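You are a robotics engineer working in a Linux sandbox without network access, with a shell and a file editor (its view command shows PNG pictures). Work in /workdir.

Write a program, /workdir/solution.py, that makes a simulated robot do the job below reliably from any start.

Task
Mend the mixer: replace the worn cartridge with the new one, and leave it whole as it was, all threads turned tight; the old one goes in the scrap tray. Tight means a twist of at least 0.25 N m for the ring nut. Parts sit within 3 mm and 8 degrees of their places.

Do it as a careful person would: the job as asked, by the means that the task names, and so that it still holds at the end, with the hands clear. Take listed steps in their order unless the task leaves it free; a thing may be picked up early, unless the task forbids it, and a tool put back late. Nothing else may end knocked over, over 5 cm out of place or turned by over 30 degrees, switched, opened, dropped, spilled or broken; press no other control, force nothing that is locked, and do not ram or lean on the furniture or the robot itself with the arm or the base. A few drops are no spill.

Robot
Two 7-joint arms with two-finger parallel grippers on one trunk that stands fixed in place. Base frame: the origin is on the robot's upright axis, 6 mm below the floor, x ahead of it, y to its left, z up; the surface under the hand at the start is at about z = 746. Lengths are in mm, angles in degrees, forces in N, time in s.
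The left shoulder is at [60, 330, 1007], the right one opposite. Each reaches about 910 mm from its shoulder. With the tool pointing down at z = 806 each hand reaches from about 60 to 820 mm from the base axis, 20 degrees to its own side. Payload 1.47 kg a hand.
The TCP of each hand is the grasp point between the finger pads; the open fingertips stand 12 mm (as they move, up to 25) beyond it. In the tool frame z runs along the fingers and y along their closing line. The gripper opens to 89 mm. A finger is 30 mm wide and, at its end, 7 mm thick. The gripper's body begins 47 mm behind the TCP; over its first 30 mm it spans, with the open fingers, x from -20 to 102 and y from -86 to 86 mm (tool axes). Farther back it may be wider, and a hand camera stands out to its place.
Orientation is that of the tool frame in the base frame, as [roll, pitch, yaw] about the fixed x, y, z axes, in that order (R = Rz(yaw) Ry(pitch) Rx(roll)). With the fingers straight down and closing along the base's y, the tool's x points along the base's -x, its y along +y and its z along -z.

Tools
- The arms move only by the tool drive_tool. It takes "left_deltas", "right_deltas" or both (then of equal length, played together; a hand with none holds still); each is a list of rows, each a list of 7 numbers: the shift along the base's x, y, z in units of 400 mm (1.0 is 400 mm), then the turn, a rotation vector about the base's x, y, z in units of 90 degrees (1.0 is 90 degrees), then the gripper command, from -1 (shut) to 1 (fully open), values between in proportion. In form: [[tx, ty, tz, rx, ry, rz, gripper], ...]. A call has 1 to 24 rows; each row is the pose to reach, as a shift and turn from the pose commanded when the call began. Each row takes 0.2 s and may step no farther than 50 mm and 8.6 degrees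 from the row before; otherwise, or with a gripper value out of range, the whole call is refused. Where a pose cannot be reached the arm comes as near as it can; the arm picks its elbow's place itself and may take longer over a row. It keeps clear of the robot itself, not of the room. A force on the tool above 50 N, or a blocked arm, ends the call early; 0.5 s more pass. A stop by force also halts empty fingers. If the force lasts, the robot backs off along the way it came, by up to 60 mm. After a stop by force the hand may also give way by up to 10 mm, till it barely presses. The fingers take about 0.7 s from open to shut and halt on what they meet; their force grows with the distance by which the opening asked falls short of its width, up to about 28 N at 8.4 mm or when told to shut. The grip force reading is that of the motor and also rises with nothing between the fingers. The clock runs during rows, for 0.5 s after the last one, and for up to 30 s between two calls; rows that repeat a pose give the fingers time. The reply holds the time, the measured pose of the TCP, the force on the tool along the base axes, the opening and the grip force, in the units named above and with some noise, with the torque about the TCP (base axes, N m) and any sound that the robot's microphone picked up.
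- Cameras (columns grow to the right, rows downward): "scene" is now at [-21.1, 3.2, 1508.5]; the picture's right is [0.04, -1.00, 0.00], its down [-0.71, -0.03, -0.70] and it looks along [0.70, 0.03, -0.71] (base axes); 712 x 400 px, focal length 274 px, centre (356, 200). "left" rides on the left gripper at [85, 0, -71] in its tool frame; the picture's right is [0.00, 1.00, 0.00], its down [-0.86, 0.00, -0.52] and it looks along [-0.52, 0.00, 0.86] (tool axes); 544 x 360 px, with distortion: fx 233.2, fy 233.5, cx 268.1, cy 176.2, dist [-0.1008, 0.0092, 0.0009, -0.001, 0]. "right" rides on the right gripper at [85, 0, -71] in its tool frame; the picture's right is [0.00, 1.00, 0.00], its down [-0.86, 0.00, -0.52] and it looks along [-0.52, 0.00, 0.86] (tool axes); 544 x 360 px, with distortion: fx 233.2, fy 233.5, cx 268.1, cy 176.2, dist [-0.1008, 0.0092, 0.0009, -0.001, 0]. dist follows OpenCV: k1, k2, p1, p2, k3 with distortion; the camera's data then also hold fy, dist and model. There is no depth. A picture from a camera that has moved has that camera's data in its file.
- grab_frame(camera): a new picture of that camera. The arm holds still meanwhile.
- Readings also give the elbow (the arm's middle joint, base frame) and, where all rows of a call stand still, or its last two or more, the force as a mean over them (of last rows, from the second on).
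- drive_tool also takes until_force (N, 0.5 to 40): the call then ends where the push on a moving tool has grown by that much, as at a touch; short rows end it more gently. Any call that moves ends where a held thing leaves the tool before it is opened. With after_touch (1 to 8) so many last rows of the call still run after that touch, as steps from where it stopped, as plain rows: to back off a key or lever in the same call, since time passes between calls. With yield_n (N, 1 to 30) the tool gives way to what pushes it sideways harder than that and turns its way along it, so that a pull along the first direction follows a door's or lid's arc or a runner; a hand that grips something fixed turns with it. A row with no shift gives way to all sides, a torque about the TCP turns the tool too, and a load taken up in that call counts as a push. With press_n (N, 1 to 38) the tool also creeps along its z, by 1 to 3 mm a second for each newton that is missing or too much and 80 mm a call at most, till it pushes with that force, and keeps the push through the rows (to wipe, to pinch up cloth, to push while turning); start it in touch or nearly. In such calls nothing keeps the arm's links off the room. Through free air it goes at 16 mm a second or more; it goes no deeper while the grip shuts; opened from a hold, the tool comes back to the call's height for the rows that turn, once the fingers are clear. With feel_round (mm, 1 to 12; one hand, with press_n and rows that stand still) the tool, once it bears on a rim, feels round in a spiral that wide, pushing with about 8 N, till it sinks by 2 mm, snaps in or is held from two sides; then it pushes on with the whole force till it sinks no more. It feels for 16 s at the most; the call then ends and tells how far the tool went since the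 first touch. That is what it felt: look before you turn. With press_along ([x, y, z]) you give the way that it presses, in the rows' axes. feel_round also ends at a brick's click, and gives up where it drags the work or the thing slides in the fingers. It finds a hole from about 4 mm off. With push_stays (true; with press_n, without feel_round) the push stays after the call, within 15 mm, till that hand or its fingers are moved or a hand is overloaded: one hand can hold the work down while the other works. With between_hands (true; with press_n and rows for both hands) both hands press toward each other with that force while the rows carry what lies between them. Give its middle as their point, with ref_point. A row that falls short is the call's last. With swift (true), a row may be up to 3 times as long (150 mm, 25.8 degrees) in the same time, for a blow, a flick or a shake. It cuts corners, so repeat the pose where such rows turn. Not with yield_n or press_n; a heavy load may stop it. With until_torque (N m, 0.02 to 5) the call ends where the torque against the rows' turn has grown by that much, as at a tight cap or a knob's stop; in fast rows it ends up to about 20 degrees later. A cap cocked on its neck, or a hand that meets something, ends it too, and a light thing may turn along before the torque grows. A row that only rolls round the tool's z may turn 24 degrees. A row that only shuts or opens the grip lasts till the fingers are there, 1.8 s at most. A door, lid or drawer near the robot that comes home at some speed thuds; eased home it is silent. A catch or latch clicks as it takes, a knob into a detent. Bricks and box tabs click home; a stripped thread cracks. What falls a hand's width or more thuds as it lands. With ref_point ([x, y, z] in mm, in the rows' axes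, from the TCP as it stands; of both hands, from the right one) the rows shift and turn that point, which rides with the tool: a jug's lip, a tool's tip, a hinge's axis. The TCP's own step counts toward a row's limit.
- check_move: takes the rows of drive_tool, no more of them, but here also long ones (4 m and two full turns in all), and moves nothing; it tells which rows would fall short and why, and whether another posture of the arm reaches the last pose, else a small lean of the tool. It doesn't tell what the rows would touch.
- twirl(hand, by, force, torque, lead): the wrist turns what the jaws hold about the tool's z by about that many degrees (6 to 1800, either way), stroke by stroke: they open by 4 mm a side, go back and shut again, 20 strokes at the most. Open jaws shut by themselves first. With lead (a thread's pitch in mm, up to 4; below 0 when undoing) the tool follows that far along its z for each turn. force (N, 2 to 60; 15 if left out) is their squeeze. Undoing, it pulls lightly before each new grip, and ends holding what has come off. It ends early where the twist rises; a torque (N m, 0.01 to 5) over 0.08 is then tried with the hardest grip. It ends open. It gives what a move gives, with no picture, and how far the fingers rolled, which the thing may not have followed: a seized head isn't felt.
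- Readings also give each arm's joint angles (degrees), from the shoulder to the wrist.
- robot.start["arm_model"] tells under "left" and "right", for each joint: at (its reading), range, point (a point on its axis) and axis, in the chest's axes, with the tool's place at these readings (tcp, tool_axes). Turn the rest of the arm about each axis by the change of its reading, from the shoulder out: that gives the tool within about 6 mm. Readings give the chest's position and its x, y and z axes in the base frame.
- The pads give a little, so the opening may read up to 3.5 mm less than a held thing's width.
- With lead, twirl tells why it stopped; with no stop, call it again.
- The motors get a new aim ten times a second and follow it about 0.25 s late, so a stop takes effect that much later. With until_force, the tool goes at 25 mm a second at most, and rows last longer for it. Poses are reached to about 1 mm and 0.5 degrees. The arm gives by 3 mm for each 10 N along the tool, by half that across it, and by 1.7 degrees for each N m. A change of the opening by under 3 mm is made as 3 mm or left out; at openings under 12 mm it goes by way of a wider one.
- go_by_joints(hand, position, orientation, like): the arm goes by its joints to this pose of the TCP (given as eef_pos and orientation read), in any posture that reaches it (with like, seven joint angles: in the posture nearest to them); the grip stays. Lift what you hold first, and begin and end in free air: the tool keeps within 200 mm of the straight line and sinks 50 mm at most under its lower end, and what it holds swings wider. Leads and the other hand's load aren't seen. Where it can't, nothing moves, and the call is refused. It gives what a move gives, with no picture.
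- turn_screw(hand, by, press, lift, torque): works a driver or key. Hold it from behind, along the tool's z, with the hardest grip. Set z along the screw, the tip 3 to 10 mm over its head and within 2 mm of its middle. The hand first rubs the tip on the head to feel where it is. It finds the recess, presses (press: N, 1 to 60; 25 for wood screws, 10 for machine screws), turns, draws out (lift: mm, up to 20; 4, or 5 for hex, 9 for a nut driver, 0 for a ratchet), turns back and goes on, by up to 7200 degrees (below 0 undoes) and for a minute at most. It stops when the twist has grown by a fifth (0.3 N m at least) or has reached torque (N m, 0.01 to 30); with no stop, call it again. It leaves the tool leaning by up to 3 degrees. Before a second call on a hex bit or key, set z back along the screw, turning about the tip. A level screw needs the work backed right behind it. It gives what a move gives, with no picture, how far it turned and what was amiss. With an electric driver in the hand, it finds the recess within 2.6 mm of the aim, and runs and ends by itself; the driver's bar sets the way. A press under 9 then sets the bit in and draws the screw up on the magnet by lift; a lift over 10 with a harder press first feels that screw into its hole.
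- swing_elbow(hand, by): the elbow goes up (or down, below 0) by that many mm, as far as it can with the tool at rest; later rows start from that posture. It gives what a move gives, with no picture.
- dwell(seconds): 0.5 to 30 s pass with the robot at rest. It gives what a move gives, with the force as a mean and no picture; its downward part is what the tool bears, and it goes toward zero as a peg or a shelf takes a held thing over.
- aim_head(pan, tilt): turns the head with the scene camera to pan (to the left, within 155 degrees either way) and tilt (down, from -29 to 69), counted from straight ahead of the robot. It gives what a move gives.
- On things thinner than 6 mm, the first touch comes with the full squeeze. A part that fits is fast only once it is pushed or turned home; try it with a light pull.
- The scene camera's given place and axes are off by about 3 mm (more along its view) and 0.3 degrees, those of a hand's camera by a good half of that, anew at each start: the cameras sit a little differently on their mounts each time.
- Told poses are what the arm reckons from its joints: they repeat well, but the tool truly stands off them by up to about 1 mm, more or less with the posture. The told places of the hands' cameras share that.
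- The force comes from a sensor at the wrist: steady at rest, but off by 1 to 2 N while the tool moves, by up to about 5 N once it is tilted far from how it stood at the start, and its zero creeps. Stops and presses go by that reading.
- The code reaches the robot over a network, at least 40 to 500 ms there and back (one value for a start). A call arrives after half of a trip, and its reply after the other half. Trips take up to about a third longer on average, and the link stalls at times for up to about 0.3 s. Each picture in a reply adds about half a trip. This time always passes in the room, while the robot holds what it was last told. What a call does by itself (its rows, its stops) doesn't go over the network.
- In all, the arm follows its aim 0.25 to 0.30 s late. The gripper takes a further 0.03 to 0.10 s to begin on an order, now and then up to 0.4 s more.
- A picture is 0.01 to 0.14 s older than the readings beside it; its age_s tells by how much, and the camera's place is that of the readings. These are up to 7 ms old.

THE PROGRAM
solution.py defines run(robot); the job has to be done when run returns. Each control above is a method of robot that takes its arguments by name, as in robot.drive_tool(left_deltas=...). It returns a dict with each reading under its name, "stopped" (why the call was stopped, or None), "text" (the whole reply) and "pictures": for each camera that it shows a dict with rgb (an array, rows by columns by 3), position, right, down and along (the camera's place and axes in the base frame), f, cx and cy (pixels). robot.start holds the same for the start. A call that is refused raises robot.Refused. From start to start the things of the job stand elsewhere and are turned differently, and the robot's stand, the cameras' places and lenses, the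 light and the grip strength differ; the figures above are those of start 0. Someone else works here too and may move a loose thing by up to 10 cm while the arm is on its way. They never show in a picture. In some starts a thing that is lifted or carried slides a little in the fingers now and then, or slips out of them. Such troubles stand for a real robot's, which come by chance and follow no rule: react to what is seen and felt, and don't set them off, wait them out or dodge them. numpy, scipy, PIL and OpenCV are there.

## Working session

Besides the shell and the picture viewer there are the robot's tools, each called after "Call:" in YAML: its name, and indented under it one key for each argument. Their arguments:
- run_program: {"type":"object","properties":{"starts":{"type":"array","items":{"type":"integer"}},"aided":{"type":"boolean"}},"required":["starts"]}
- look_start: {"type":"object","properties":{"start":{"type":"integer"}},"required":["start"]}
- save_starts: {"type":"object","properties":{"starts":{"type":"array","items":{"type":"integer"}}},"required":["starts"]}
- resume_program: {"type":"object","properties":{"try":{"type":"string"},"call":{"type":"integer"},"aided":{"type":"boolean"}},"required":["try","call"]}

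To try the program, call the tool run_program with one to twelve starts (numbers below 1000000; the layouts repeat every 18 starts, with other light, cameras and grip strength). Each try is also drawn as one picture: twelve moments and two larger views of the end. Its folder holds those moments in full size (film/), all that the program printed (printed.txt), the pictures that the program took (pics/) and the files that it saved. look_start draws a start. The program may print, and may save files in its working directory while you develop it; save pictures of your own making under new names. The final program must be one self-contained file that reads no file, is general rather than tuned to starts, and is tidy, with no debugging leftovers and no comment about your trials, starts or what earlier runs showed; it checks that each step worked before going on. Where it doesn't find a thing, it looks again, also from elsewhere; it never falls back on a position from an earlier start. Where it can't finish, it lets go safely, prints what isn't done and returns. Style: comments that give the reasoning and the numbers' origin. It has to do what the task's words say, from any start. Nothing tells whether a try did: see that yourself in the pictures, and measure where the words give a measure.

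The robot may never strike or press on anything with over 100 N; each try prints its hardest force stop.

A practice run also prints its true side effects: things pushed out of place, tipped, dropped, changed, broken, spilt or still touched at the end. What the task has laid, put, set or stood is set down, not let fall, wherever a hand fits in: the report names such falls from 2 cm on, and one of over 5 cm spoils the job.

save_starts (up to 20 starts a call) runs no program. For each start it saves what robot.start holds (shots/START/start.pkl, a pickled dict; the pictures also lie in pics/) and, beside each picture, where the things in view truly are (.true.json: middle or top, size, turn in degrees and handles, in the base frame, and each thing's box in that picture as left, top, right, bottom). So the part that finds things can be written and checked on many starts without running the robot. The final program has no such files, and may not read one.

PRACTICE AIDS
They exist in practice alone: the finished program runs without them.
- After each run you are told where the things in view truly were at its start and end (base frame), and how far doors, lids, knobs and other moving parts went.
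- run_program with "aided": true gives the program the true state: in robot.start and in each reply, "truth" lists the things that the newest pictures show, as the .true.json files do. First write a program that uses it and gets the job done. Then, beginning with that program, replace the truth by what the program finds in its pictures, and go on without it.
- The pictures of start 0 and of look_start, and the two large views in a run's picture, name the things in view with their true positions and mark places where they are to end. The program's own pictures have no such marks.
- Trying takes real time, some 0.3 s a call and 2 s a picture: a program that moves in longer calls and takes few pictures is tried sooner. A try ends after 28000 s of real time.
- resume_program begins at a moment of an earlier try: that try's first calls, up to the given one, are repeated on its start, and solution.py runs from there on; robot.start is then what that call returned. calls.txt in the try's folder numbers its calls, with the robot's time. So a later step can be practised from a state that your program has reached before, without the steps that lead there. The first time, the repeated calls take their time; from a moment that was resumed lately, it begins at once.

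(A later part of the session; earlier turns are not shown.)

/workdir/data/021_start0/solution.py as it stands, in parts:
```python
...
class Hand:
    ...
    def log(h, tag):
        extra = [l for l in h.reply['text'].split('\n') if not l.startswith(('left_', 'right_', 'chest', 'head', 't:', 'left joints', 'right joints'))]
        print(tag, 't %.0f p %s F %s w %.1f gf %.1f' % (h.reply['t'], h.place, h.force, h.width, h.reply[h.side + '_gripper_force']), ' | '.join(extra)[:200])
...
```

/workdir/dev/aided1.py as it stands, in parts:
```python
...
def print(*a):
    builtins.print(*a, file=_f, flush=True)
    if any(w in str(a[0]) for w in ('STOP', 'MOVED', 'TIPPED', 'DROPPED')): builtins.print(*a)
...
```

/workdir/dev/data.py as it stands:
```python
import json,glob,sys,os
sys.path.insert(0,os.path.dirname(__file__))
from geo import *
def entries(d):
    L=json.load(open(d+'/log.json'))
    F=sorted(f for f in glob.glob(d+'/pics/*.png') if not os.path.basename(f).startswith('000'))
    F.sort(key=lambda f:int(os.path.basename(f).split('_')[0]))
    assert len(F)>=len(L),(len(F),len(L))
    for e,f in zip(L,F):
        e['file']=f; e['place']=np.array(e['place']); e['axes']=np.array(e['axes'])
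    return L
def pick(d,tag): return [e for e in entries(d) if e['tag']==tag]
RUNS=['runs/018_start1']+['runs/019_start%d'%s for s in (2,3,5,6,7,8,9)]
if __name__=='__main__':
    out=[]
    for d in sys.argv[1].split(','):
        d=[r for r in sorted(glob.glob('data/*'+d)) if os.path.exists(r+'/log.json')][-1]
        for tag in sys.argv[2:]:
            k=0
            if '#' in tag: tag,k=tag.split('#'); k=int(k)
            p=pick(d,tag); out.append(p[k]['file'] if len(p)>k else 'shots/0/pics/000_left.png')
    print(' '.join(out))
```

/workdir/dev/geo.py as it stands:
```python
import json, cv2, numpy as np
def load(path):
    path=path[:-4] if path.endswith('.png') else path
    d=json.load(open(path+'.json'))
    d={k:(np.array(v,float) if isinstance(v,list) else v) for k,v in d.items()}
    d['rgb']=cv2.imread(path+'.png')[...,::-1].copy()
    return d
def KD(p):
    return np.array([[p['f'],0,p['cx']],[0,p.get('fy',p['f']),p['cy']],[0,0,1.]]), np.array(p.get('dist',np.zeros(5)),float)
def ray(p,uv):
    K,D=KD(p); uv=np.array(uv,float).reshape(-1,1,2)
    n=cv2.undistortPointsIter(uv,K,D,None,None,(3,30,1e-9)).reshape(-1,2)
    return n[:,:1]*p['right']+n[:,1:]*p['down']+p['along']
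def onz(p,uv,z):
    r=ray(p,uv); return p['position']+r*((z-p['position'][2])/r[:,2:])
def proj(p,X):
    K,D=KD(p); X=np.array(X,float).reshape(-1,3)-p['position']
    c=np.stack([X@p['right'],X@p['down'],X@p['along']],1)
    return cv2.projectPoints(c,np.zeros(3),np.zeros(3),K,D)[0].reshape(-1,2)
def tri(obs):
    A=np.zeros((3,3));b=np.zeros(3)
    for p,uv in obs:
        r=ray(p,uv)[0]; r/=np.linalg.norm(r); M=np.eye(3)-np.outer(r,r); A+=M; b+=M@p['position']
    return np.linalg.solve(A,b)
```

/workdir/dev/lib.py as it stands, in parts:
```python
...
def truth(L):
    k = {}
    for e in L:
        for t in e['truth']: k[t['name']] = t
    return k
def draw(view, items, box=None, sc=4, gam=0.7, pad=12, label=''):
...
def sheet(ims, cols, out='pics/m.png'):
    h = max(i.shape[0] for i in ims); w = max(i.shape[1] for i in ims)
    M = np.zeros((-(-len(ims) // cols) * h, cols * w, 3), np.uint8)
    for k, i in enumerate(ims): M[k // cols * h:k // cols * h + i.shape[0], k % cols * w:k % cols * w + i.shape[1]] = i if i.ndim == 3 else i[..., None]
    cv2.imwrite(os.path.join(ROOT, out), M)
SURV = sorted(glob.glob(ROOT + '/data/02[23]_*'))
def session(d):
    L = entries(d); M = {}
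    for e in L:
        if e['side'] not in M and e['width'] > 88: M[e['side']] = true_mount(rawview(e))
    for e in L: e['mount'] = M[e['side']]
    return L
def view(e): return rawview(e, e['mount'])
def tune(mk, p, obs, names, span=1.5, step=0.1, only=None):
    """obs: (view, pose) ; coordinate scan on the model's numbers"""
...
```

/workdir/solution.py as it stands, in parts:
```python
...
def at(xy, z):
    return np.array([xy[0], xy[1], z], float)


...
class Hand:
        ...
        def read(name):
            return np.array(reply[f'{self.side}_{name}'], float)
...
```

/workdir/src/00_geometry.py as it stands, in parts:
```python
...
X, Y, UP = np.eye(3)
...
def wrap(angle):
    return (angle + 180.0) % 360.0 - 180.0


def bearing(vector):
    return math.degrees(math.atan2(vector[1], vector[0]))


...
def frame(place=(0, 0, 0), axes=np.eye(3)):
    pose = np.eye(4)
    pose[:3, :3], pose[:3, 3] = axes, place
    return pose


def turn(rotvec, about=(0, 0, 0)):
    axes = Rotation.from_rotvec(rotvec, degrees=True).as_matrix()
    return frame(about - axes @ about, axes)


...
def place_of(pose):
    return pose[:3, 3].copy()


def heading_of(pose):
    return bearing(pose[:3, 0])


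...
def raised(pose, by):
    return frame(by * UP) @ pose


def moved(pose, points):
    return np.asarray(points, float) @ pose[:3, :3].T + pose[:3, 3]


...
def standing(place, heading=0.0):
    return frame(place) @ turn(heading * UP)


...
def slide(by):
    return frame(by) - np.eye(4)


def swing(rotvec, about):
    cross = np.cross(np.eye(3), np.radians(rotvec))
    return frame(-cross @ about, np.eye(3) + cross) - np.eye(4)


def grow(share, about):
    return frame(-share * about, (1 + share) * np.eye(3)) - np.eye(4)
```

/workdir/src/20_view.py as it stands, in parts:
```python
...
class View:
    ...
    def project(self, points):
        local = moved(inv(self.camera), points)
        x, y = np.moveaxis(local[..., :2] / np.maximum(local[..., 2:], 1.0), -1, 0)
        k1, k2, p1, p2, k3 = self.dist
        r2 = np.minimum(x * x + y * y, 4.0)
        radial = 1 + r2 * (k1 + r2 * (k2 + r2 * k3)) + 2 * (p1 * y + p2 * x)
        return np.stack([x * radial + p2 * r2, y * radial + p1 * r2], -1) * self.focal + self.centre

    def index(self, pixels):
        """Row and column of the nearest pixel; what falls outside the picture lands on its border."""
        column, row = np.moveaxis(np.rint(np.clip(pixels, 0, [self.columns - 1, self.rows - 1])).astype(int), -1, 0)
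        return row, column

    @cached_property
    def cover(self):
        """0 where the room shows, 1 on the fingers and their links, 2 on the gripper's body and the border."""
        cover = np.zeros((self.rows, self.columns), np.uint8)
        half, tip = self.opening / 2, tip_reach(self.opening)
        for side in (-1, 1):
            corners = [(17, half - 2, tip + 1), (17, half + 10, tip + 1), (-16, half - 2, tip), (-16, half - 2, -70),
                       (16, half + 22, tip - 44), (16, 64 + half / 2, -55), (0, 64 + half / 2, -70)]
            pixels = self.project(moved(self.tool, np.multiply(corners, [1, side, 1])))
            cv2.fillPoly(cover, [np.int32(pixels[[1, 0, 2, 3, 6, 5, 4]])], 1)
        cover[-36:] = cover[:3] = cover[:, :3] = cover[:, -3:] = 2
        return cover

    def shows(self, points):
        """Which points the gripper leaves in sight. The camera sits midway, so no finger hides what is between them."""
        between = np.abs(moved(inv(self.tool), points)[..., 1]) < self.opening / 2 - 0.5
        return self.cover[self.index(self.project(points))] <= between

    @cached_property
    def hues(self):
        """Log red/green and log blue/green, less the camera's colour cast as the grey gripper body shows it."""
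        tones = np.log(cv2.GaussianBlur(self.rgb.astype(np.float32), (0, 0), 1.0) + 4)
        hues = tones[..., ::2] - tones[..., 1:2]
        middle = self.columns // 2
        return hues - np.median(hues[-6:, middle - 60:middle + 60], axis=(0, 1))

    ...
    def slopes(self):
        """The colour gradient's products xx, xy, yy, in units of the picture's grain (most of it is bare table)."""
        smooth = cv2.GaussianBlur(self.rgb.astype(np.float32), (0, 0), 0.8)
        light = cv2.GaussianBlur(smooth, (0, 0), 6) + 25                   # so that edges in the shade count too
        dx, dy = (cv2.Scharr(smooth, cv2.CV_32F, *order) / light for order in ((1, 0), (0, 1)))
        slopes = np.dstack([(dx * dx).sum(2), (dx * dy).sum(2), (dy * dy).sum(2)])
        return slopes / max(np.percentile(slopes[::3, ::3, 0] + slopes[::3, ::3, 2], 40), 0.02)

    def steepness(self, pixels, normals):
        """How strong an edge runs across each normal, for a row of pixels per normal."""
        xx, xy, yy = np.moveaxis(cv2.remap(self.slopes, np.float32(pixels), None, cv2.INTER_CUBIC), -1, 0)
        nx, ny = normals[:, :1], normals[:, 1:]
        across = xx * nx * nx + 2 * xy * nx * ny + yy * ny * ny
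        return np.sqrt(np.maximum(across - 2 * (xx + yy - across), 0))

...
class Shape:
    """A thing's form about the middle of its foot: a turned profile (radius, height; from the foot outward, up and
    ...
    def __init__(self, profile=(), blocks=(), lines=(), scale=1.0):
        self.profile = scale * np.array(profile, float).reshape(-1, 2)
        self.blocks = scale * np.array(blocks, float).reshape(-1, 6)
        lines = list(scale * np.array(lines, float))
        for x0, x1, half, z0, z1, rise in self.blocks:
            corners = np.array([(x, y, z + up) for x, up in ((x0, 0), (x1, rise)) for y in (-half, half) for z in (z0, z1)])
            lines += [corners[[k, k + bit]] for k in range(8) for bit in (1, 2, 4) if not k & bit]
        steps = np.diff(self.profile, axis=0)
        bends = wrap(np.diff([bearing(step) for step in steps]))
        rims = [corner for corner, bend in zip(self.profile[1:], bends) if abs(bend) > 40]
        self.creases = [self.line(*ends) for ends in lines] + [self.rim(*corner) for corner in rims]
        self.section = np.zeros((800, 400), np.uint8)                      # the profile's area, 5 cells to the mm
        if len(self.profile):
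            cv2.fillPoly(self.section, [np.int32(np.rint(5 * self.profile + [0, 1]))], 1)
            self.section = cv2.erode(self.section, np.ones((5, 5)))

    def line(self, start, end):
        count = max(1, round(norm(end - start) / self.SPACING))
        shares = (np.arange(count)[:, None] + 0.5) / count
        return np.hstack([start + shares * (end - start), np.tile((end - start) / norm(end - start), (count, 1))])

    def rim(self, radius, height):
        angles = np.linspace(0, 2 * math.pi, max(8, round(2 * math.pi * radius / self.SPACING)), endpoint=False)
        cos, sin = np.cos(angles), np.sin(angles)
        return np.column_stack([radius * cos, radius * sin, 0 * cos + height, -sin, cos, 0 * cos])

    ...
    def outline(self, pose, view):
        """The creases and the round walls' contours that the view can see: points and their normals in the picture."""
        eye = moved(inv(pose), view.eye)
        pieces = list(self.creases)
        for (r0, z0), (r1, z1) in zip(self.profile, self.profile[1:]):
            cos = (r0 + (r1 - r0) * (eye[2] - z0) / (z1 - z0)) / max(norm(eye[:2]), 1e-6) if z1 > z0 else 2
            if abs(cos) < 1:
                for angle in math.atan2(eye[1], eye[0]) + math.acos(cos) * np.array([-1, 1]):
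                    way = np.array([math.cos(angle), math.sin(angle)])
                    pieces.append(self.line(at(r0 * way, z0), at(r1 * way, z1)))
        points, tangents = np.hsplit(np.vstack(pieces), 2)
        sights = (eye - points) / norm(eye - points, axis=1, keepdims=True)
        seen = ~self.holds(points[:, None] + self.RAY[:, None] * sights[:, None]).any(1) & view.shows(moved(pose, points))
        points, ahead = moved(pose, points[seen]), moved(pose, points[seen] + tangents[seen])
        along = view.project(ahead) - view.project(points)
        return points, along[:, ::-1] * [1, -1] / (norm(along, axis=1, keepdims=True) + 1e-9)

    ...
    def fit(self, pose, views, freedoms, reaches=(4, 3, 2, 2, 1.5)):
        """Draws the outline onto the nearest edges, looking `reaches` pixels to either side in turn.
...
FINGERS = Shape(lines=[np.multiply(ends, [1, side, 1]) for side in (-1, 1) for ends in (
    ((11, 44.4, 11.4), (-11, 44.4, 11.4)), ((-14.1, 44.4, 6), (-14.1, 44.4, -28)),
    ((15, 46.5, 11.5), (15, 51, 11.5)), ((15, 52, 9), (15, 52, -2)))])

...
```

Call:
run_program:
  starts: [128,133,134,141]
  aided: true

```text
start 128: the program ran to its end; ended at 91 s after 65 calls; force stops 0; side effects: none; picture: runs/024_start128/film.png
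truly, at the start (base frame, mm): new cartridge middle [693.0, 118.0, 770.0], turned -87.0 degrees; dome cover middle [690.0, 209.0, 830.0], turned -92.0 degrees; tap lever middle [661.0, 210.0, 862.0], turned -92.0 degrees; scrap top [568.0, 49.0, 740.0], turned -85.0 degrees; scrap tray middle [568.0, 49.0, 749.0], turned -85.0 degrees
truly, at the end (base frame, mm): new cartridge middle [693.0, 118.0, 770.0], turned -87.0 degrees; dome cover middle [690.0, 209.0, 830.0], turned -92.0 degrees; tap lever middle [661.0, 210.0, 862.0], turned -92.0 degrees; scrap top [568.0, 49.0, 740.0], turned -85.0 degrees; scrap tray middle [568.0, 49.0, 749.0], turned -85.0 degrees; leaflet middle [909.0, 147.0, 865.0], turned -98.0 degrees
89 736.0 [560.4 420.8 748.4] 88.8 736.4067701405559 [-0.2 -0.3  0.4]
45 736.0 [560.  419.9 759.8] 44.4 736.5074911621489 [ 0.1 -0.1  0.7]
20 736.0 [559.8 419.8 761.4] 19.7 736.506568574056 [-0.1 -0.1  0.6]

start 133: the program ran to its end; ended at 102 s after 65 calls; force stops 0; side effects: none; picture: runs/024_start133/film.png
truly, at the start (base frame, mm): new cartridge middle [541.0, 259.0, 769.0], turned 147.0 degrees; dome cover middle [669.0, 238.0, 831.0], turned -87.0 degrees; tap lever middle [639.0, 237.0, 864.0], turned -87.0 degrees; scrap top [510.0, 54.0, 737.0], turned -13.0 degrees; scrap tray middle [510.0, 54.0, 747.0], turned -13.0 degrees
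truly, at the end (base frame, mm): new cartridge middle [541.0, 259.0, 769.0], turned 147.0 degrees; dome cover middle [669.0, 238.0, 831.0], turned -87.0 degrees; tap lever middle [639.0, 237.0, 864.0], turned -87.0 degrees; scrap top [510.0, 54.0, 737.0], turned -13.0 degrees; leaflet middle [898.0, 288.0, 873.0], turned -87.0 degrees; scrap tray middle [510.0, 54.0, 747.0], turned -13.0 degrees
89 733.0 [560.5 419.8 744.6] 88.9 732.6488704075622 [-0.2  0.1  0.3]
45 733.0 [559.7 420.  755.8] 45.2 732.607974330112 [0.4 0.  0.5]
20 733.0 [559.8 420.1 757.5] 19.9 732.6082051574965 [-0.2  0.   0.5]

start 134: the program ran to its end; ended at 92 s after 65 calls; force stops 0; side effects: none; picture: runs/024_start134/film.png
truly, at the start (base frame, mm): new cartridge middle [714.0, -126.0, 770.0], turned 112.0 degrees; dome cover middle [669.0, 180.0, 831.0], turned -87.0 degrees; tap lever middle [641.0, 178.0, 862.0], turned -87.0 degrees; scrap top [685.0, 32.0, 740.0], turned -103.0 degrees; scrap tray middle [685.0, 32.0, 750.0], turned -103.0 degrees
truly, at the end (base frame, mm): new cartridge middle [714.0, -126.0, 770.0], turned 112.0 degrees; dome cover middle [669.0, 180.0, 831.0], turned -87.0 degrees; tap lever middle [641.0, 178.0, 862.0], turned -87.0 degrees; scrap top [685.0, 32.0, 740.0], turned -103.0 degrees; scrap tray middle [685.0, 32.0, 750.0], turned -103.0 degrees
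89 736.0 [560.6 419.9 749.9] 88.8 737.9067701405559 [-0.2 -0.3  0.2]
45 736.0 [559.5 420.3 760.9] 45.1 737.6952394246067 [ 0.  -0.2  0.5]
20 736.0 [559.9 420.4 762.5] 20.4 737.6130924673882 [ 0.  -0.2  0.1]

start 141: the program ran to its end; ended at 112 s after 65 calls; force stops 0; side effects: none; picture: runs/024_start141/film.png
truly, at the start (base frame, mm): new cartridge middle [540.0, 200.0, 777.0], turned -164.0 degrees; dome cover middle [686.0, 278.0, 840.0], turned -84.0 degrees; tap lever middle [657.0, 275.0, 873.0], turned -84.0 degrees; scrap top [602.0, -56.0, 745.0], turned -59.0 degrees; scrap tray middle [602.0, -56.0, 755.0], turned -59.0 degrees
truly, at the end (base frame, mm): new cartridge middle [540.0, 200.0, 777.0], turned -164.0 degrees; dome cover middle [686.0, 278.0, 840.0], turned -84.0 degrees; tap lever middle [657.0, 275.0, 873.0], turned -84.0 degrees; scrap top [602.0, -56.0, 745.0], turned -59.0 degrees; leaflet middle [878.0, 353.0, 870.0], turned -65.0 degrees
89 741.0 [560.  420.1 753.7] 88.8 741.7067701405559 [ 0.1 -0.2  0.9]
45 741.0 [560.  419.7 765.2] 44.9 741.9699193700217 [-0.4 -0.2  0.5]
20 741.0 [560.4 419.7 766.6] 19.6 741.7058184895893 [-0.4 -0.3  0.8]
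```

```bash
cd /workdir && cat > dev/keep.sh <<'EOF'
for d in "$@"; do n=data/$(basename $d); mkdir -p $n; cp -r $d/pics $d/log.* $n/; done
EOF
sh dev/keep.sh runs/024_*; cat > dev/t3.py <<'EOF'
from lib import *
from scipy.optimize import least_squares
B=Shape([(0,-.3),(6.7,-.3),(6.7,0),(0,0)]); Shape.SPACING=1; B=Shape([(0,-.01),(6.7,-.01),(6.7,0),(0,0)]); Shape.SPACING=2.5
for d,touch in zip(sorted(glob.glob('data/024*')),(736.5,732.6,737.7,741.8)):
    L=session(d); k=truth(L); T=k['new cartridge']['foot_top_z'][0]; s=(k['tap lever']['foot_top_z'][1]-T)/142.8
    c=at(k['dome cover']['centre'],T+138.5*s); obs=[]
    for e in L[1:]:
        v=view(e)
        P,q=B.fit(frame(c)@np.diag([s,s,s,1]),[v],[slide(5*X),slide(5*Y),grow(.2,c)],(5,4,3,2,2))
        if q>.6: obs.append((v,v.project(place_of(P))))
    m0=L[0]['mount']
    def res(x,rot=True):
        r=[]
        for v,uv in obs:
            m=frame(x[3:6])@turn(x[6:9],[0,0,5])@m0
            v.camera=v.tool@m
            r+=list((v.project(c+x[:3])-uv)*norm(c-v.eye)/233)
        return np.r_[r,x[6:9]*1.0]
    o=least_squares(res,np.zeros(9),loss='soft_l1',f_scale=.3)
    sd=np.sqrt(np.diag(inv(o.jac.T@o.jac)))*o.fun.std()
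    print(d,len(obs),'badge',o.x[:3],'mount corr',o.x[3:6],'rot',o.x[6:9],'rms',o.fun.std().round(2),'sd',sd[3:6],'h/s',((c[2]+o.x[2]-touch)/s).round(1), place_of(m0))
EOF
python3 dev/t3.py
```

```text
data/024_start128 17 badge [-0.17 -1.13  0.79] mount corr [ 0.23  0.04 -1.11] rot [-0.12 -0.01 -0.09] rms 0.16 sd [0.14 0.09 0.22] h/s 138.8 [ 89.23   0.12 -71.43]
data/024_start133 15 badge [-0.78  2.22 -1.8 ] mount corr [-0.44  0.07 -0.25] rot [ 0.01 -0.2  -0.06] rms 0.28 sd [0.27 0.21 0.52] h/s 137.1 [ 84.92  -0.15 -66.86]
data/024_start134 17 badge [ 0.1  -0.58  1.52] mount corr [ 0.06  0.01 -1.16] rot [-0.06 -0.07 -0.15] rms 0.18 sd [0.13 0.11 0.22] h/s 138.3 [ 85.61   0.05 -71.89]
data/024_start141 17 badge [0.33 0.35 0.16] mount corr [-0.04  0.19 -0.93] rot [-0.14 -0.16  0.06] rms 0.09 sd [0.07 0.05 0.11] h/s 137.9 [ 85.05   1.5  -68.01]
```

```bash
cd /workdir && sed -i 's/44.4, 11.4)/44.4, 10.4)/g; s/, 11.5)/, 10.5)/g; s/((15, 52, 9), (15, 52, -2))/((15, 52, 8), (15, 52, -3))/; s/(-14.1, 44.4, 6)/(-14.1, 44.4, 5)/' src/20_view.py
cat > dev/t2.py <<'EOF'
from lib import *
def mk(p):
    g=type('o',(),p)
    return Shape([(0,g.pt),(g.rf,g.pt),(g.rf,g.hf),(g.rb,g.hf),(g.rb,79.3),(24.65,85),(24.65,100),(23.5,106),(20,111.5),(20,114.5),(20,g.hs),(g.rt,g.ht),(g.rg,g.ht),(g.rg,g.ht+.1),(0,g.ht+.1)],
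      [(g.px0,g.px1,g.pw,0,g.pt,0),(24,g.sx,g.sw,g.sz-g.st,g.sz,g.se-g.sz),(20,g.hx,g.hw,g.hz-g.hth,g.hz,g.he-g.hz)])
p=dict(pt=4,rb=23,rf=26,hf=7,hs=135,rt=18,ht=138.2,rg=6.7,px0=-53,px1=53,pw=67,sx=112,sw=12.5,sz=55,st=12,se=66,hx=77,hw=9,hz=135,hth=6,he=141,px=0)
D=[]
for d in SURV[::2]:
    L=session(d); k=truth(L); T=k['new cartridge']['foot_top_z'][0]; s=(k['tap lever']['foot_top_z'][1]-T)/142.8
    P=standing(at(k['dome cover']['centre'],T),k['dome cover']['yaw']-90)@np.diag([s,s,s,1])
    D.append([P,P,[view(e) for e in L[4:6]+L[7:]]])
for it in range(3):
    S=mk(p); E=[]
    for x in D:
        c=place_of(x[1])
        x[1],q=S.fit(x[1],x[2],[slide(5*X),slide(5*Y),slide(5*UP),swing(5*UP,c),grow(.05,c)] if it else [slide(5*X),slide(5*Y),swing(5*UP,c)])
        E.append([*(x[1]-x[0])[:3,3],wrap(heading_of(x[1])-heading_of(x[0])),100*(x[1][2,2]/x[0][2,2]-1),q])
    E=np.array(E); print(E.mean(0),E.std(0))
    m=E.mean(0); k=1/(1+m[4]/100)
    obs=[(v,raised(x[1],-m[2])@np.diag([k,k,k,1])) for x in D for v in x[2]]
    p=tune(mk,p,obs[it%2::2],'px0 px1 pw pt sx sw se sz st hx hw he hz hth ht rt rg hs rf hf rb'.split(),*[(3,.5),(1.2,.3),(.6,.15)][it]); print({k:float(v) for k,v in p.items()})
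print(E)
sheet([draw(v,[(mk(p),D[3][1])],sc=5) for v in D[3][2][1:]],4)
EOF
time python3 dev/t2.py
```

```text
[ 0.48 -0.02  0.   -0.07  0.    0.63] [0.61 0.56 0.   0.32 0.   0.04]
{'pt': 2.5, 'rb': 25.5, 'rf': 26.5, 'hf': 6.0, 'hs': 132.0, 'rt': 17.5, 'ht': 138.2, 'rg': 6.7, 'px0': -52.5, 'px1': 53.0, 'pw': 67.5, 'sx': 113.0, 'sw': 13.0, 'sz': 52.0, 'st': 9.0, 'se': 63.0, 'hx': 77.0, 'hw': 9.0, 'hz': 134.5, 'hth': 3.0, 'he': 141.0, 'px': 0.0}
[ 0.4  -0.09  0.33 -0.13 -0.03  0.67] [0.64 0.52 1.01 0.36 0.56 0.03]
{'pt': 3.7, 'rb': 25.8, 'rf': 26.2, 'hf': 4.8, 'hs': 132.6, 'rt': 17.2, 'ht': 138.5, 'rg': 6.4, 'px0': -53.7, 'px1': 53.0, 'pw': 67.2, 'sx': 113.6, 'sw': 12.4, 'sz': 50.8, 'st': 7.8, 'se': 61.8, 'hx': 77.3, 'hw': 9.3, 'hz': 133.3, 'hth': 3.0, 'he': 141.0, 'px': 0.0}
[ 0.24 -0.09 -0.29 -0.13  0.13  0.7 ] [0.52 0.51 0.58 0.39 0.32 0.02]
{'pt': 3.7, 'rb': 25.65, 'rf': 26.35, 'hf': 4.2, 'hs': 133.2, 'rt': 17.35, 'ht': 138.35, 'rg': 6.55, 'px0': -53.25, 'px1': 53.0, 'pw': 67.35, 'sx': 114.2, 'sw': 12.25, 'sz': 50.2, 'st': 7.2, 'se': 61.2, 'hx': 76.7, 'hw': 9.45, 'hz': 133.75, 'hth': 2.4, 'he': 141.6, 'px': 0.0}
[[-0.17  0.12 -0.52 -0.09  0.16  0.72]
 [-0.47  0.3   0.18 -0.47  0.37  0.72]
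 [-0.26  0.57  0.42 -0.54 -0.43  0.66]
 [ 0.17 -0.2  -0.11  0.42  0.11  0.71]
 [-0.14  0.34 -1.42 -0.57  0.75  0.7 ]
 [ 0.97 -0.8   0.05  0.6   0.37  0.7 ]
 [ 0.3  -0.97 -0.62 -0.15 -0.04  0.71]
 [ 0.78  0.24  0.31 -0.08 -0.15  0.71]
 [ 0.98 -0.4  -0.91 -0.35  0.06  0.65]]
real	0m53.863s
user	0m58.155s
sys	0m0.233s
```

View /workdir/pics/m.png

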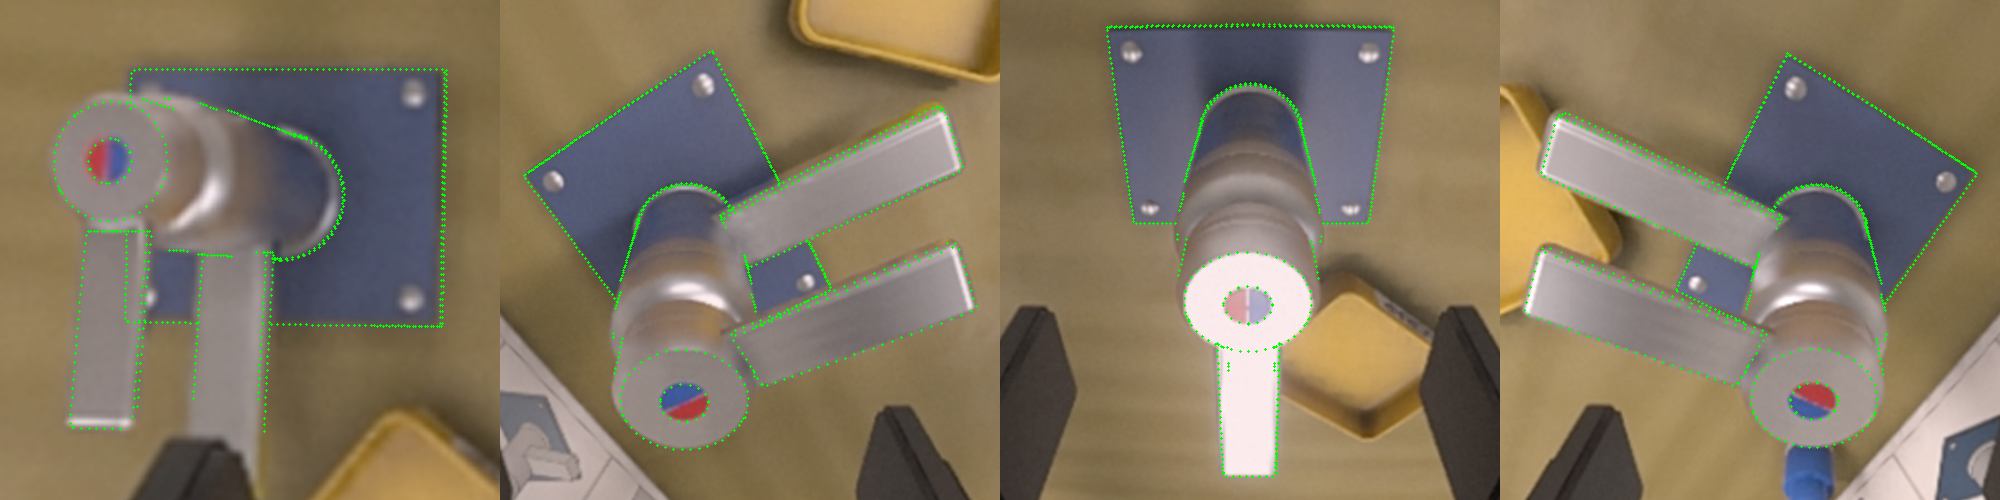

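```bash
cd /workdir && cat > dev/models.py <<'EOF'
from lib import *
def o(p): return type('o',(),p)
def lever(p,s=1):
    g=o(p); return Shape([(0,0),(g.r0,0),(g.r1,g.hs),(g.r2,g.h2),(g.rt,g.ht),(g.rg,g.ht),(g.rg,g.ht+.05),(0,g.ht+.05)],[(19,g.hx,g.hw,g.hz-g.hth,g.hz,g.he-g.hz)],scale=s)
def dome(p,s=1):
    g=o(p); return Shape([(0,0),(g.r0,0),(g.r0,g.h1),(g.r2,g.h2),(g.r3,g.h3),(g.r4,g.h4),(g.rh,g.ht),(g.rh,5),(0,5)],scale=s)
def ring(p,s=1):
    g=o(p); return Shape([(g.ri,0),(g.ro,0),(g.ro,g.h),(g.ri,g.h),(g.ri,0),(g.ro,0)],scale=s)
def nut(p,s=1):
    g=o(p); return Shape([(19,0),(g.ro,0),(g.ro,g.h),(g.ri,g.h),(g.ri,g.h-g.t),(19,g.h-g.t)],scale=s)
def cart(p,s=1):
    g=o(p); return Shape([(0,0),(g.rb,0),(g.rb,g.hw),(g.rb+.05,g.hw),(g.rb,g.hs),(g.rn,g.hs),(g.rn,g.hn),(0,g.hn)],[(-g.q,g.q,g.q,g.hn,g.ht,0),(16,g.lr,g.lw,g.l0,g.l1,0)],scale=s)
MK={'tap lever':(lever,dict(r0=20,r1=20,hs=19,r2=19.3,h2=22,rt=17.4,ht=23.9,rg=6.55,hx=77,hw=9.4,hz=19.3,hth=3,he=27)),
'dome cover':(dome,dict(r0=24.65,h1=21,r2=23.5,h2=27,r3=20.5,h3=31.5,r4=16,h4=33.8,rh=12,ht=34.4)),
'hot stop ring':(ring,dict(ri=12,ro=15.4,h=7.7)),
'ring nut':(nut,dict(ro=21.8,h=14.3,ri=12.3,t=3)),
'worn cartridge':(cart,dict(rb=16.5,hw=3,hs=36.5,rn=11.45,hn=51.5,q=4.5,ht=69.7,lr=19.5,lw=2.5,l0=22,l1=34))}
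MK['new cartridge']=MK['worn cartridge']
def tpose(t,s):
    h=t['yaw']-90; P=standing(at(t['centre'],t['foot_top_z'][0]),h)
    return P@frame([-{'tap lever':29.2*s,'worn cartridge':1.5,'new cartridge':1.5}.get(t['name'],0),0,0])
EOF
cat > dev/t4.py <<'EOF'
from models import *
L=session('data/021_start0'); ims=[]
for n,(mk,p) in list(MK.items())[:5]:
    for tag in ('approach','aroundtable','hover'):
        e=[e for e in L if e['tag']==tag+' '+n][0]; t=[t for t in e['truth'] if t['name']==n][0]
        P=tpose(t,1); v=view(e); S=mk(p)
        Q,q=S.fit(P,[v],[slide(2*X),slide(2*Y),swing(3*UP,place_of(P))])
        ims.append(draw(v,[(S,Q)],sc=3.2,pad=6,label='%.2f %s'%(q,(Q-P)[:2,3])))
for d in SURV[1:4]:
    L=session(d); e=L[6]; t=truth(L)['new cartridge']; s=t['size'][2]/69.7; P=tpose(t,s); v=view(e); S=cart(MK['new cartridge'][1],s)
    Q,q=S.fit(P,[v],[slide(2*X),slide(2*Y),swing(3*UP,place_of(P))])
    ims.append(draw(v,[(S,Q)],sc=3.2,pad=6,label='%.2f %s'%(q,(Q-P)[:2,3])))
sheet([ims[3*j+i] for i in range(3) for j in range(6)],6)
EOF
python3 dev/t4.py
```

```text
(no output)
```

View /workdir/pics/m.png

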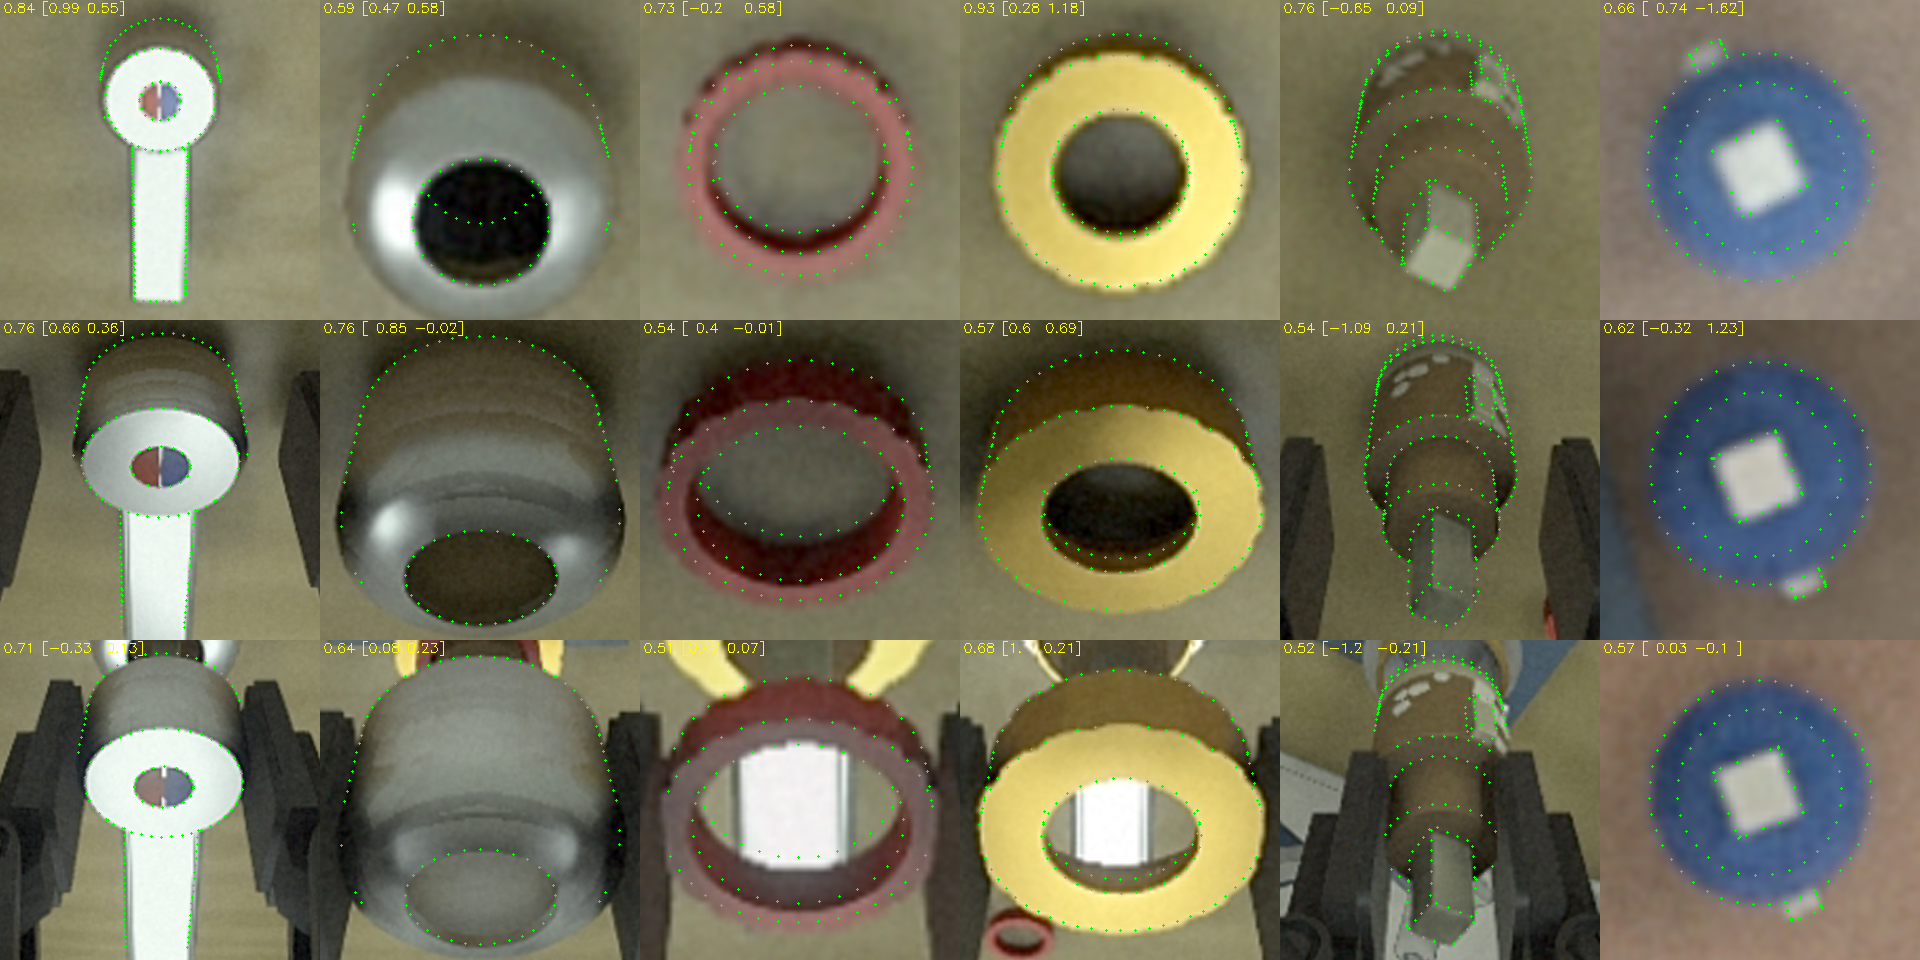

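```bash
cd /workdir && python3 - <<'EOF'
s=open('src/20_view.py').read()
old=s[s.index("        steps = np.diff(self.profile"):s.index("        self.section = np.zeros")]
new='''        self.creases = [self.line(*ends) for ends in lines]
        self.bends = []                                                    # gentle ones, which show only as contour
        for before, corner, after in zip(np.roll(self.profile, 1, 0), self.profile, np.roll(self.profile, -1, 0)):
            if abs(wrap(bearing(after - corner) - bearing(corner - before))) < 40:
                self.bends.append((self.rim(*corner), corner - before, after - corner))
            elif corner[0] > 0:
                self.creases.append(self.rim(*corner))
'''
s=s.replace(old,new)
s=s.replace('''        for (r0, z0), (r1, z1) in zip(self.profile, self.profile[1:]):
''','''        for rim, *walls in self.bends:
            sight = eye - rim[:, :3]
            outward = (sight[:, :2] * rim[:, :2]).sum(1) / norm(rim[0, :2])
            faces = [dz * outward > dr * sight[:, 2] for dr, dz in walls]
            pieces.append(rim[faces[0] != faces[1]])
        for (r0, z0), (r1, z1) in zip(self.profile, self.profile[1:]):
''')
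open('src/20_view.py','w').write(s)
s=open('dev/models.py').read()
s=s.replace(",(g.ri,g.h),(g.ri,0),(g.ro,0)]",",(g.ri,g.h)]").replace("Shape([(0,0),(g.r0,0),(g.r0,g.h1),(g.r2,g.h2),(g.r3,g.h3),(g.r4,g.h4),(g.rh,g.ht),(g.rh,5),(0,5)]","Shape([(22,0),(g.r0,0),(g.r0,g.h1),(g.r2,g.h2),(g.r3,g.h3),(g.r4,g.h4),(g.rh,g.ht),(19,27),(21.5,20)]")
open('dev/models.py','w').write(s)
EOF
cat > dev/t5.py <<'EOF'
from models import *
L=session('data/021_start0'); ims=[]
keys={'tap lever':'r0 r1 r2 hs rt ht rg hx hw he hz hth','dome cover':'rh r0 h1 r2 r3 h3 h4 ht','hot stop ring':'ri ro h','ring nut':'ro ri h t','worn cartridge':'q ht hn rn hs rb hw lw lr l0 l1'}
for n,(mk,p) in list(MK.items())[:5]:
    D=[]
    for e in L:
        if e['tag'] in [t+' '+n for t in ('approach','aroundtable','set','overset','grippedtable')] or (n=='worn cartridge' and e['tag'] in('calib','around dome cover','seat','mixer')):
            t=[t for t in e['truth'] if t['name']==(n if n in e['tag'] else 'new cartridge')]
            if t: D.append([view(e),raised(tpose(t[0],1),0.3)])
    for it in range(3):
        S=mk(p); E=[]
        obs=[]
        for v,P in D:
            Q,q=S.fit(P,[v],[slide(2*X),slide(2*Y),swing(3*UP,place_of(P))]); E.append([*(Q-P)[:2,3],q]); obs.append((v,Q))
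        p=tune(mk,p,obs,keys[n].split(),*[(1.5,.3),(1,.2),(.5,.1)][it])
    print(n,{k:float(v) for k,v in p.items()}); print(np.array(E).T)
    ims+=[draw(v,[(mk(p),Q)],sc=3.2,pad=6) for v,Q in (obs[:2] if n!='worn cartridge' else obs[1:11])]
sheet(ims,6)
EOF
python3 dev/t5.py
```

```text
tap lever {'r0': 19.4, 'r1': 20.0, 'hs': 16.7, 'r2': 17.2, 'h2': 22.0, 'rt': 17.4, 'ht': 23.8, 'rg': 6.65, 'hx': 76.7, 'hw': 8.9, 'hz': 18.7, 'hth': 3.2, 'he': 26.0}
[[0.71 0.82 0.91 0.75 0.61]
 [0.31 0.49 0.44 0.38 0.22]
 [0.79 0.86 0.85 0.81 0.79]]
dome cover {'r0': 24.75, 'h1': 23.1, 'r2': 24.3, 'h2': 27.0, 'r3': 21.5, 'h3': 31.0, 'r4': 16.0, 'h4': 34.3, 'rh': 12.2, 'ht': 34.4}
[[0.91 0.49 0.2  0.92 0.93]
 [0.1  0.4  0.56 0.   0.5 ]
 [0.85 0.62 0.64 0.85 0.74]]
hot stop ring {'ri': 12.5, 'ro': 15.9, 'h': 8.0}
[[0.36 0.27 0.32 0.46 0.35]
 [0.86 1.26 1.24 0.68 0.46]
 [0.9  0.91 0.91 0.92 0.83]]
ring nut {'ro': 22.1, 'h': 14.9, 'ri': 11.9, 't': 1.4}
[[0.84 0.86 0.33 0.97 0.67]
 [0.66 1.02 1.16 0.84 0.3 ]
 [0.76 0.93 0.93 0.74 0.73]]
worn cartridge {'rb': 16.2, 'hw': 2.1, 'hs': 35.3, 'rn': 11.05, 'hn': 52.4, 'q': 4.1, 'ht': 69.8, 'lr': 18.9, 'lw': 2.8, 'l0': 22.9, 'l1': 34.3}
[[-0.26 -0.87 -0.06 -0.05 -0.31  0.29  0.16 -1.33 -1.   -1.25 -1.33 -0.8  -0.89 -0.59]
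 [ 0.86  0.72  0.59  1.96 -4.12  1.4   1.27  0.23  0.07  0.65  0.93 -0.02  0.29 -0.37]
 [ 0.76  0.88  0.74  0.7   0.68  0.74  0.71  0.71  0.76  0.83  0.81  0.74  0.68  0.62]]
```

View /workdir/pics/m.png

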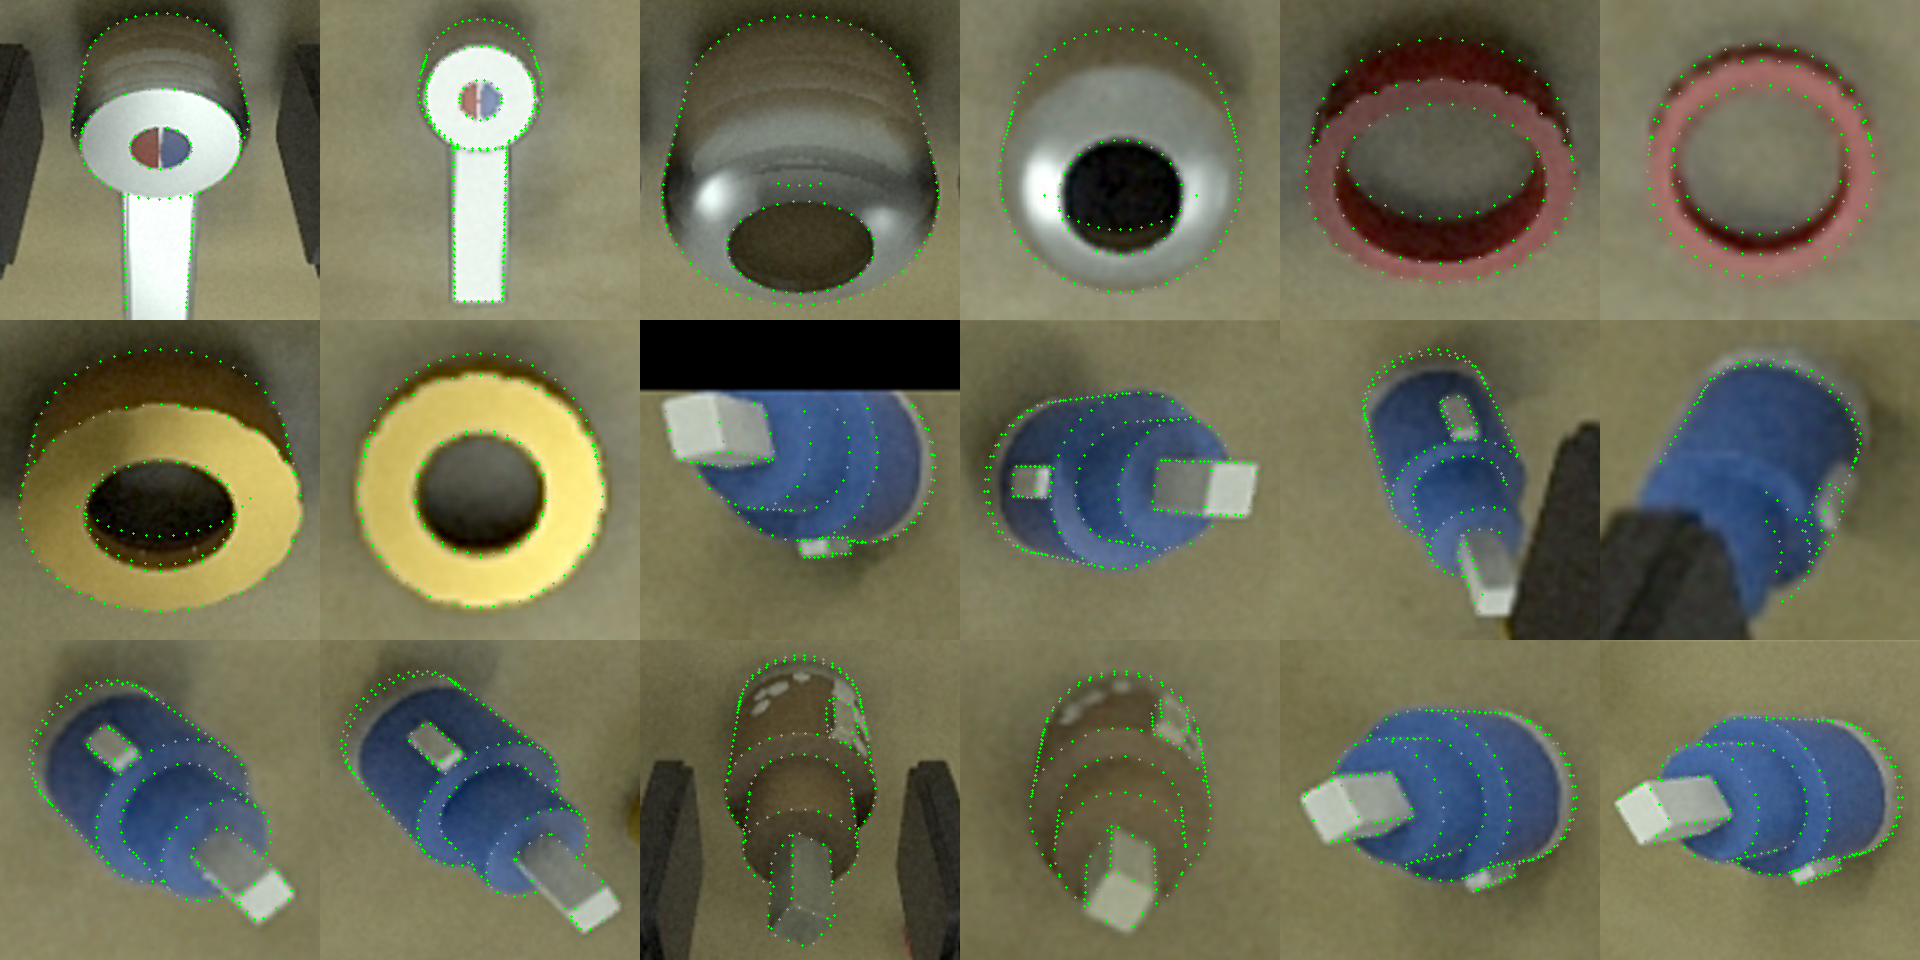

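```bash
cd /workdir && python3 - <<'EOF'
s=open('src/20_view.py').read()
s=s.replace('''    def steepness(self''','''    @cached_property
    def bare(self):
        """Where the bare table shows: the largest patch that has the commonest hue and no edges."""
        calm = (cv2.GaussianBlur(self.slopes[..., 0] + self.slopes[..., 2], (0, 0), 1.2) < 8) & (self.cover == 0)
        wood = np.median(self.hues[calm], axis=0)
        alike = norm(cv2.GaussianBlur(self.hues, (0, 0), 1.5) - wood, axis=2) < 0.12 + 0.55 * norm(wood)
        patches = cv2.morphologyEx(np.uint8(calm & alike), cv2.MORPH_OPEN, np.ones((5, 5)))
        labels = cv2.connectedComponents(patches, connectivity=4)[1]
        return labels == 1 + np.argmax(np.bincount(labels.ravel(), minlength=2)[1:])

    def steepness(self''')
open('src/20_view.py','w').write(s)
EOF
cat > dev/t6.py <<'EOF'
from models import *
ims=[]; H={k:[] for k in ('wood','plate','tray','new','badgeR','badgeB','hub')}
for d in SURV:
    L=session(d); k=truth(L); T=k['new cartridge']['foot_top_z'][0]; s=(k['tap lever']['foot_top_z'][1]-T)/142.8
    P=standing(at(k['dome cover']['centre'],T),k['dome cover']['yaw']-90)@np.diag([s,s,s,1])
    for e in (L[2],L[5]):
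        v=view(e); h=lambda pts: np.median(v.hues[v.index(v.project(np.array(pts)))],0)
        H['wood'].append(np.median(v.hues[v.bare],0))
        H['plate'].append(h(moved(P,[(x,y,4) for x in (-35,-10,25) for y in (-55,-45,45,55)])))
        H['tray'].append(h([at(k['scrap']['top'],T+4)+[x,y,0] for x in (-15,0,15) for y in (-15,0,15)]))
        H['new'].append(h([at(k['new cartridge']['centre'],T+30)+[x,y,0] for x in (-9,0,9) for y in (-9,0,9)]))
        H['badgeR'].append(h(moved(P,[(0,-3.3,138.4)]))); H['badgeB'].append(h(moved(P,[(0,3.3,138.4)]))); H['hub'].append(h(moved(P,[(12,0,138.4),(-12,0,138.4),(0,12,138.4)])))
    im=v.rgb[...,::-1].copy(); im[v.bare]=im[v.bare]//2+np.uint8([0,100,0]); im[v.cover>0,2]=120; ims.append(cv2.resize(im,None,fx=.6,fy=.6,interpolation=cv2.INTER_AREA))
for k,v in H.items(): print(k,np.percentile(v,[0,10,50,90,100],axis=0).T.tolist().__repr__()[:0],np.percentile(v,[0,10,50,90,100],axis=0).T.ravel())
sheet(ims,5)
L=session('data/021_start0')
for n,r,z in (('dome cover',18,33),('hot stop ring',14,8),('ring nut',17,14.5),('worn cartridge',14,35)):
  for e in L:
    if e['tag'] in [t+' '+n for t in ('approach','aroundtable','overset')]:
        t=[t for t in e['truth'] if t['name']==n][0]; v=view(e)
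        print(n,e['tag'][:6],np.median(v.hues[v.index(v.project(moved(tpose(t,1),FINGERS.rim(r,z)[:,:3])))],0),end='; ')
  print()
EOF
python3 dev/t6.py
```

```text
wood  [ 0.    0.08  0.16  0.25  0.28 -0.49 -0.33 -0.16 -0.06 -0.01]
plate  [-0.32 -0.26 -0.19 -0.11 -0.07  0.13  0.17  0.26  0.39  0.54]
tray  [ 0.07  0.11  0.2   0.26  0.28 -1.62 -1.41 -0.97 -0.75 -0.09]
new  [-0.59 -0.53 -0.37 -0.28  0.03 -0.03  0.47  0.58  0.67  0.85]
badgeR  [ 0.36  0.73  1.04  1.22  1.32 -0.01  0.07  0.27  0.45  0.74]
badgeB  [-0.47 -0.42 -0.3  -0.04  0.16  0.32  0.58  0.69  0.8   0.87]
hub  [-0.16 -0.06  0.    0.01  0.02 -0.    0.    0.02  0.08  0.18]
dome cover overse [-0.04  0.06]; dome cover approa [-0.04  0.05]; dome cover around [-0.04  0.05]; 
hot stop ring overse [0.52 0.04]; hot stop ring approa [0.52 0.04]; hot stop ring around [0.55 0.09]; 
ring nut overse [ 0.18 -0.7 ]; ring nut approa [ 0.17 -0.69]; ring nut around [ 0.17 -0.67]; 
worn cartridge overse [ 0.2  -0.33]; worn cartridge approa [ 0.2  -0.33]; worn cartridge around [ 0.18 -0.31]; 
```

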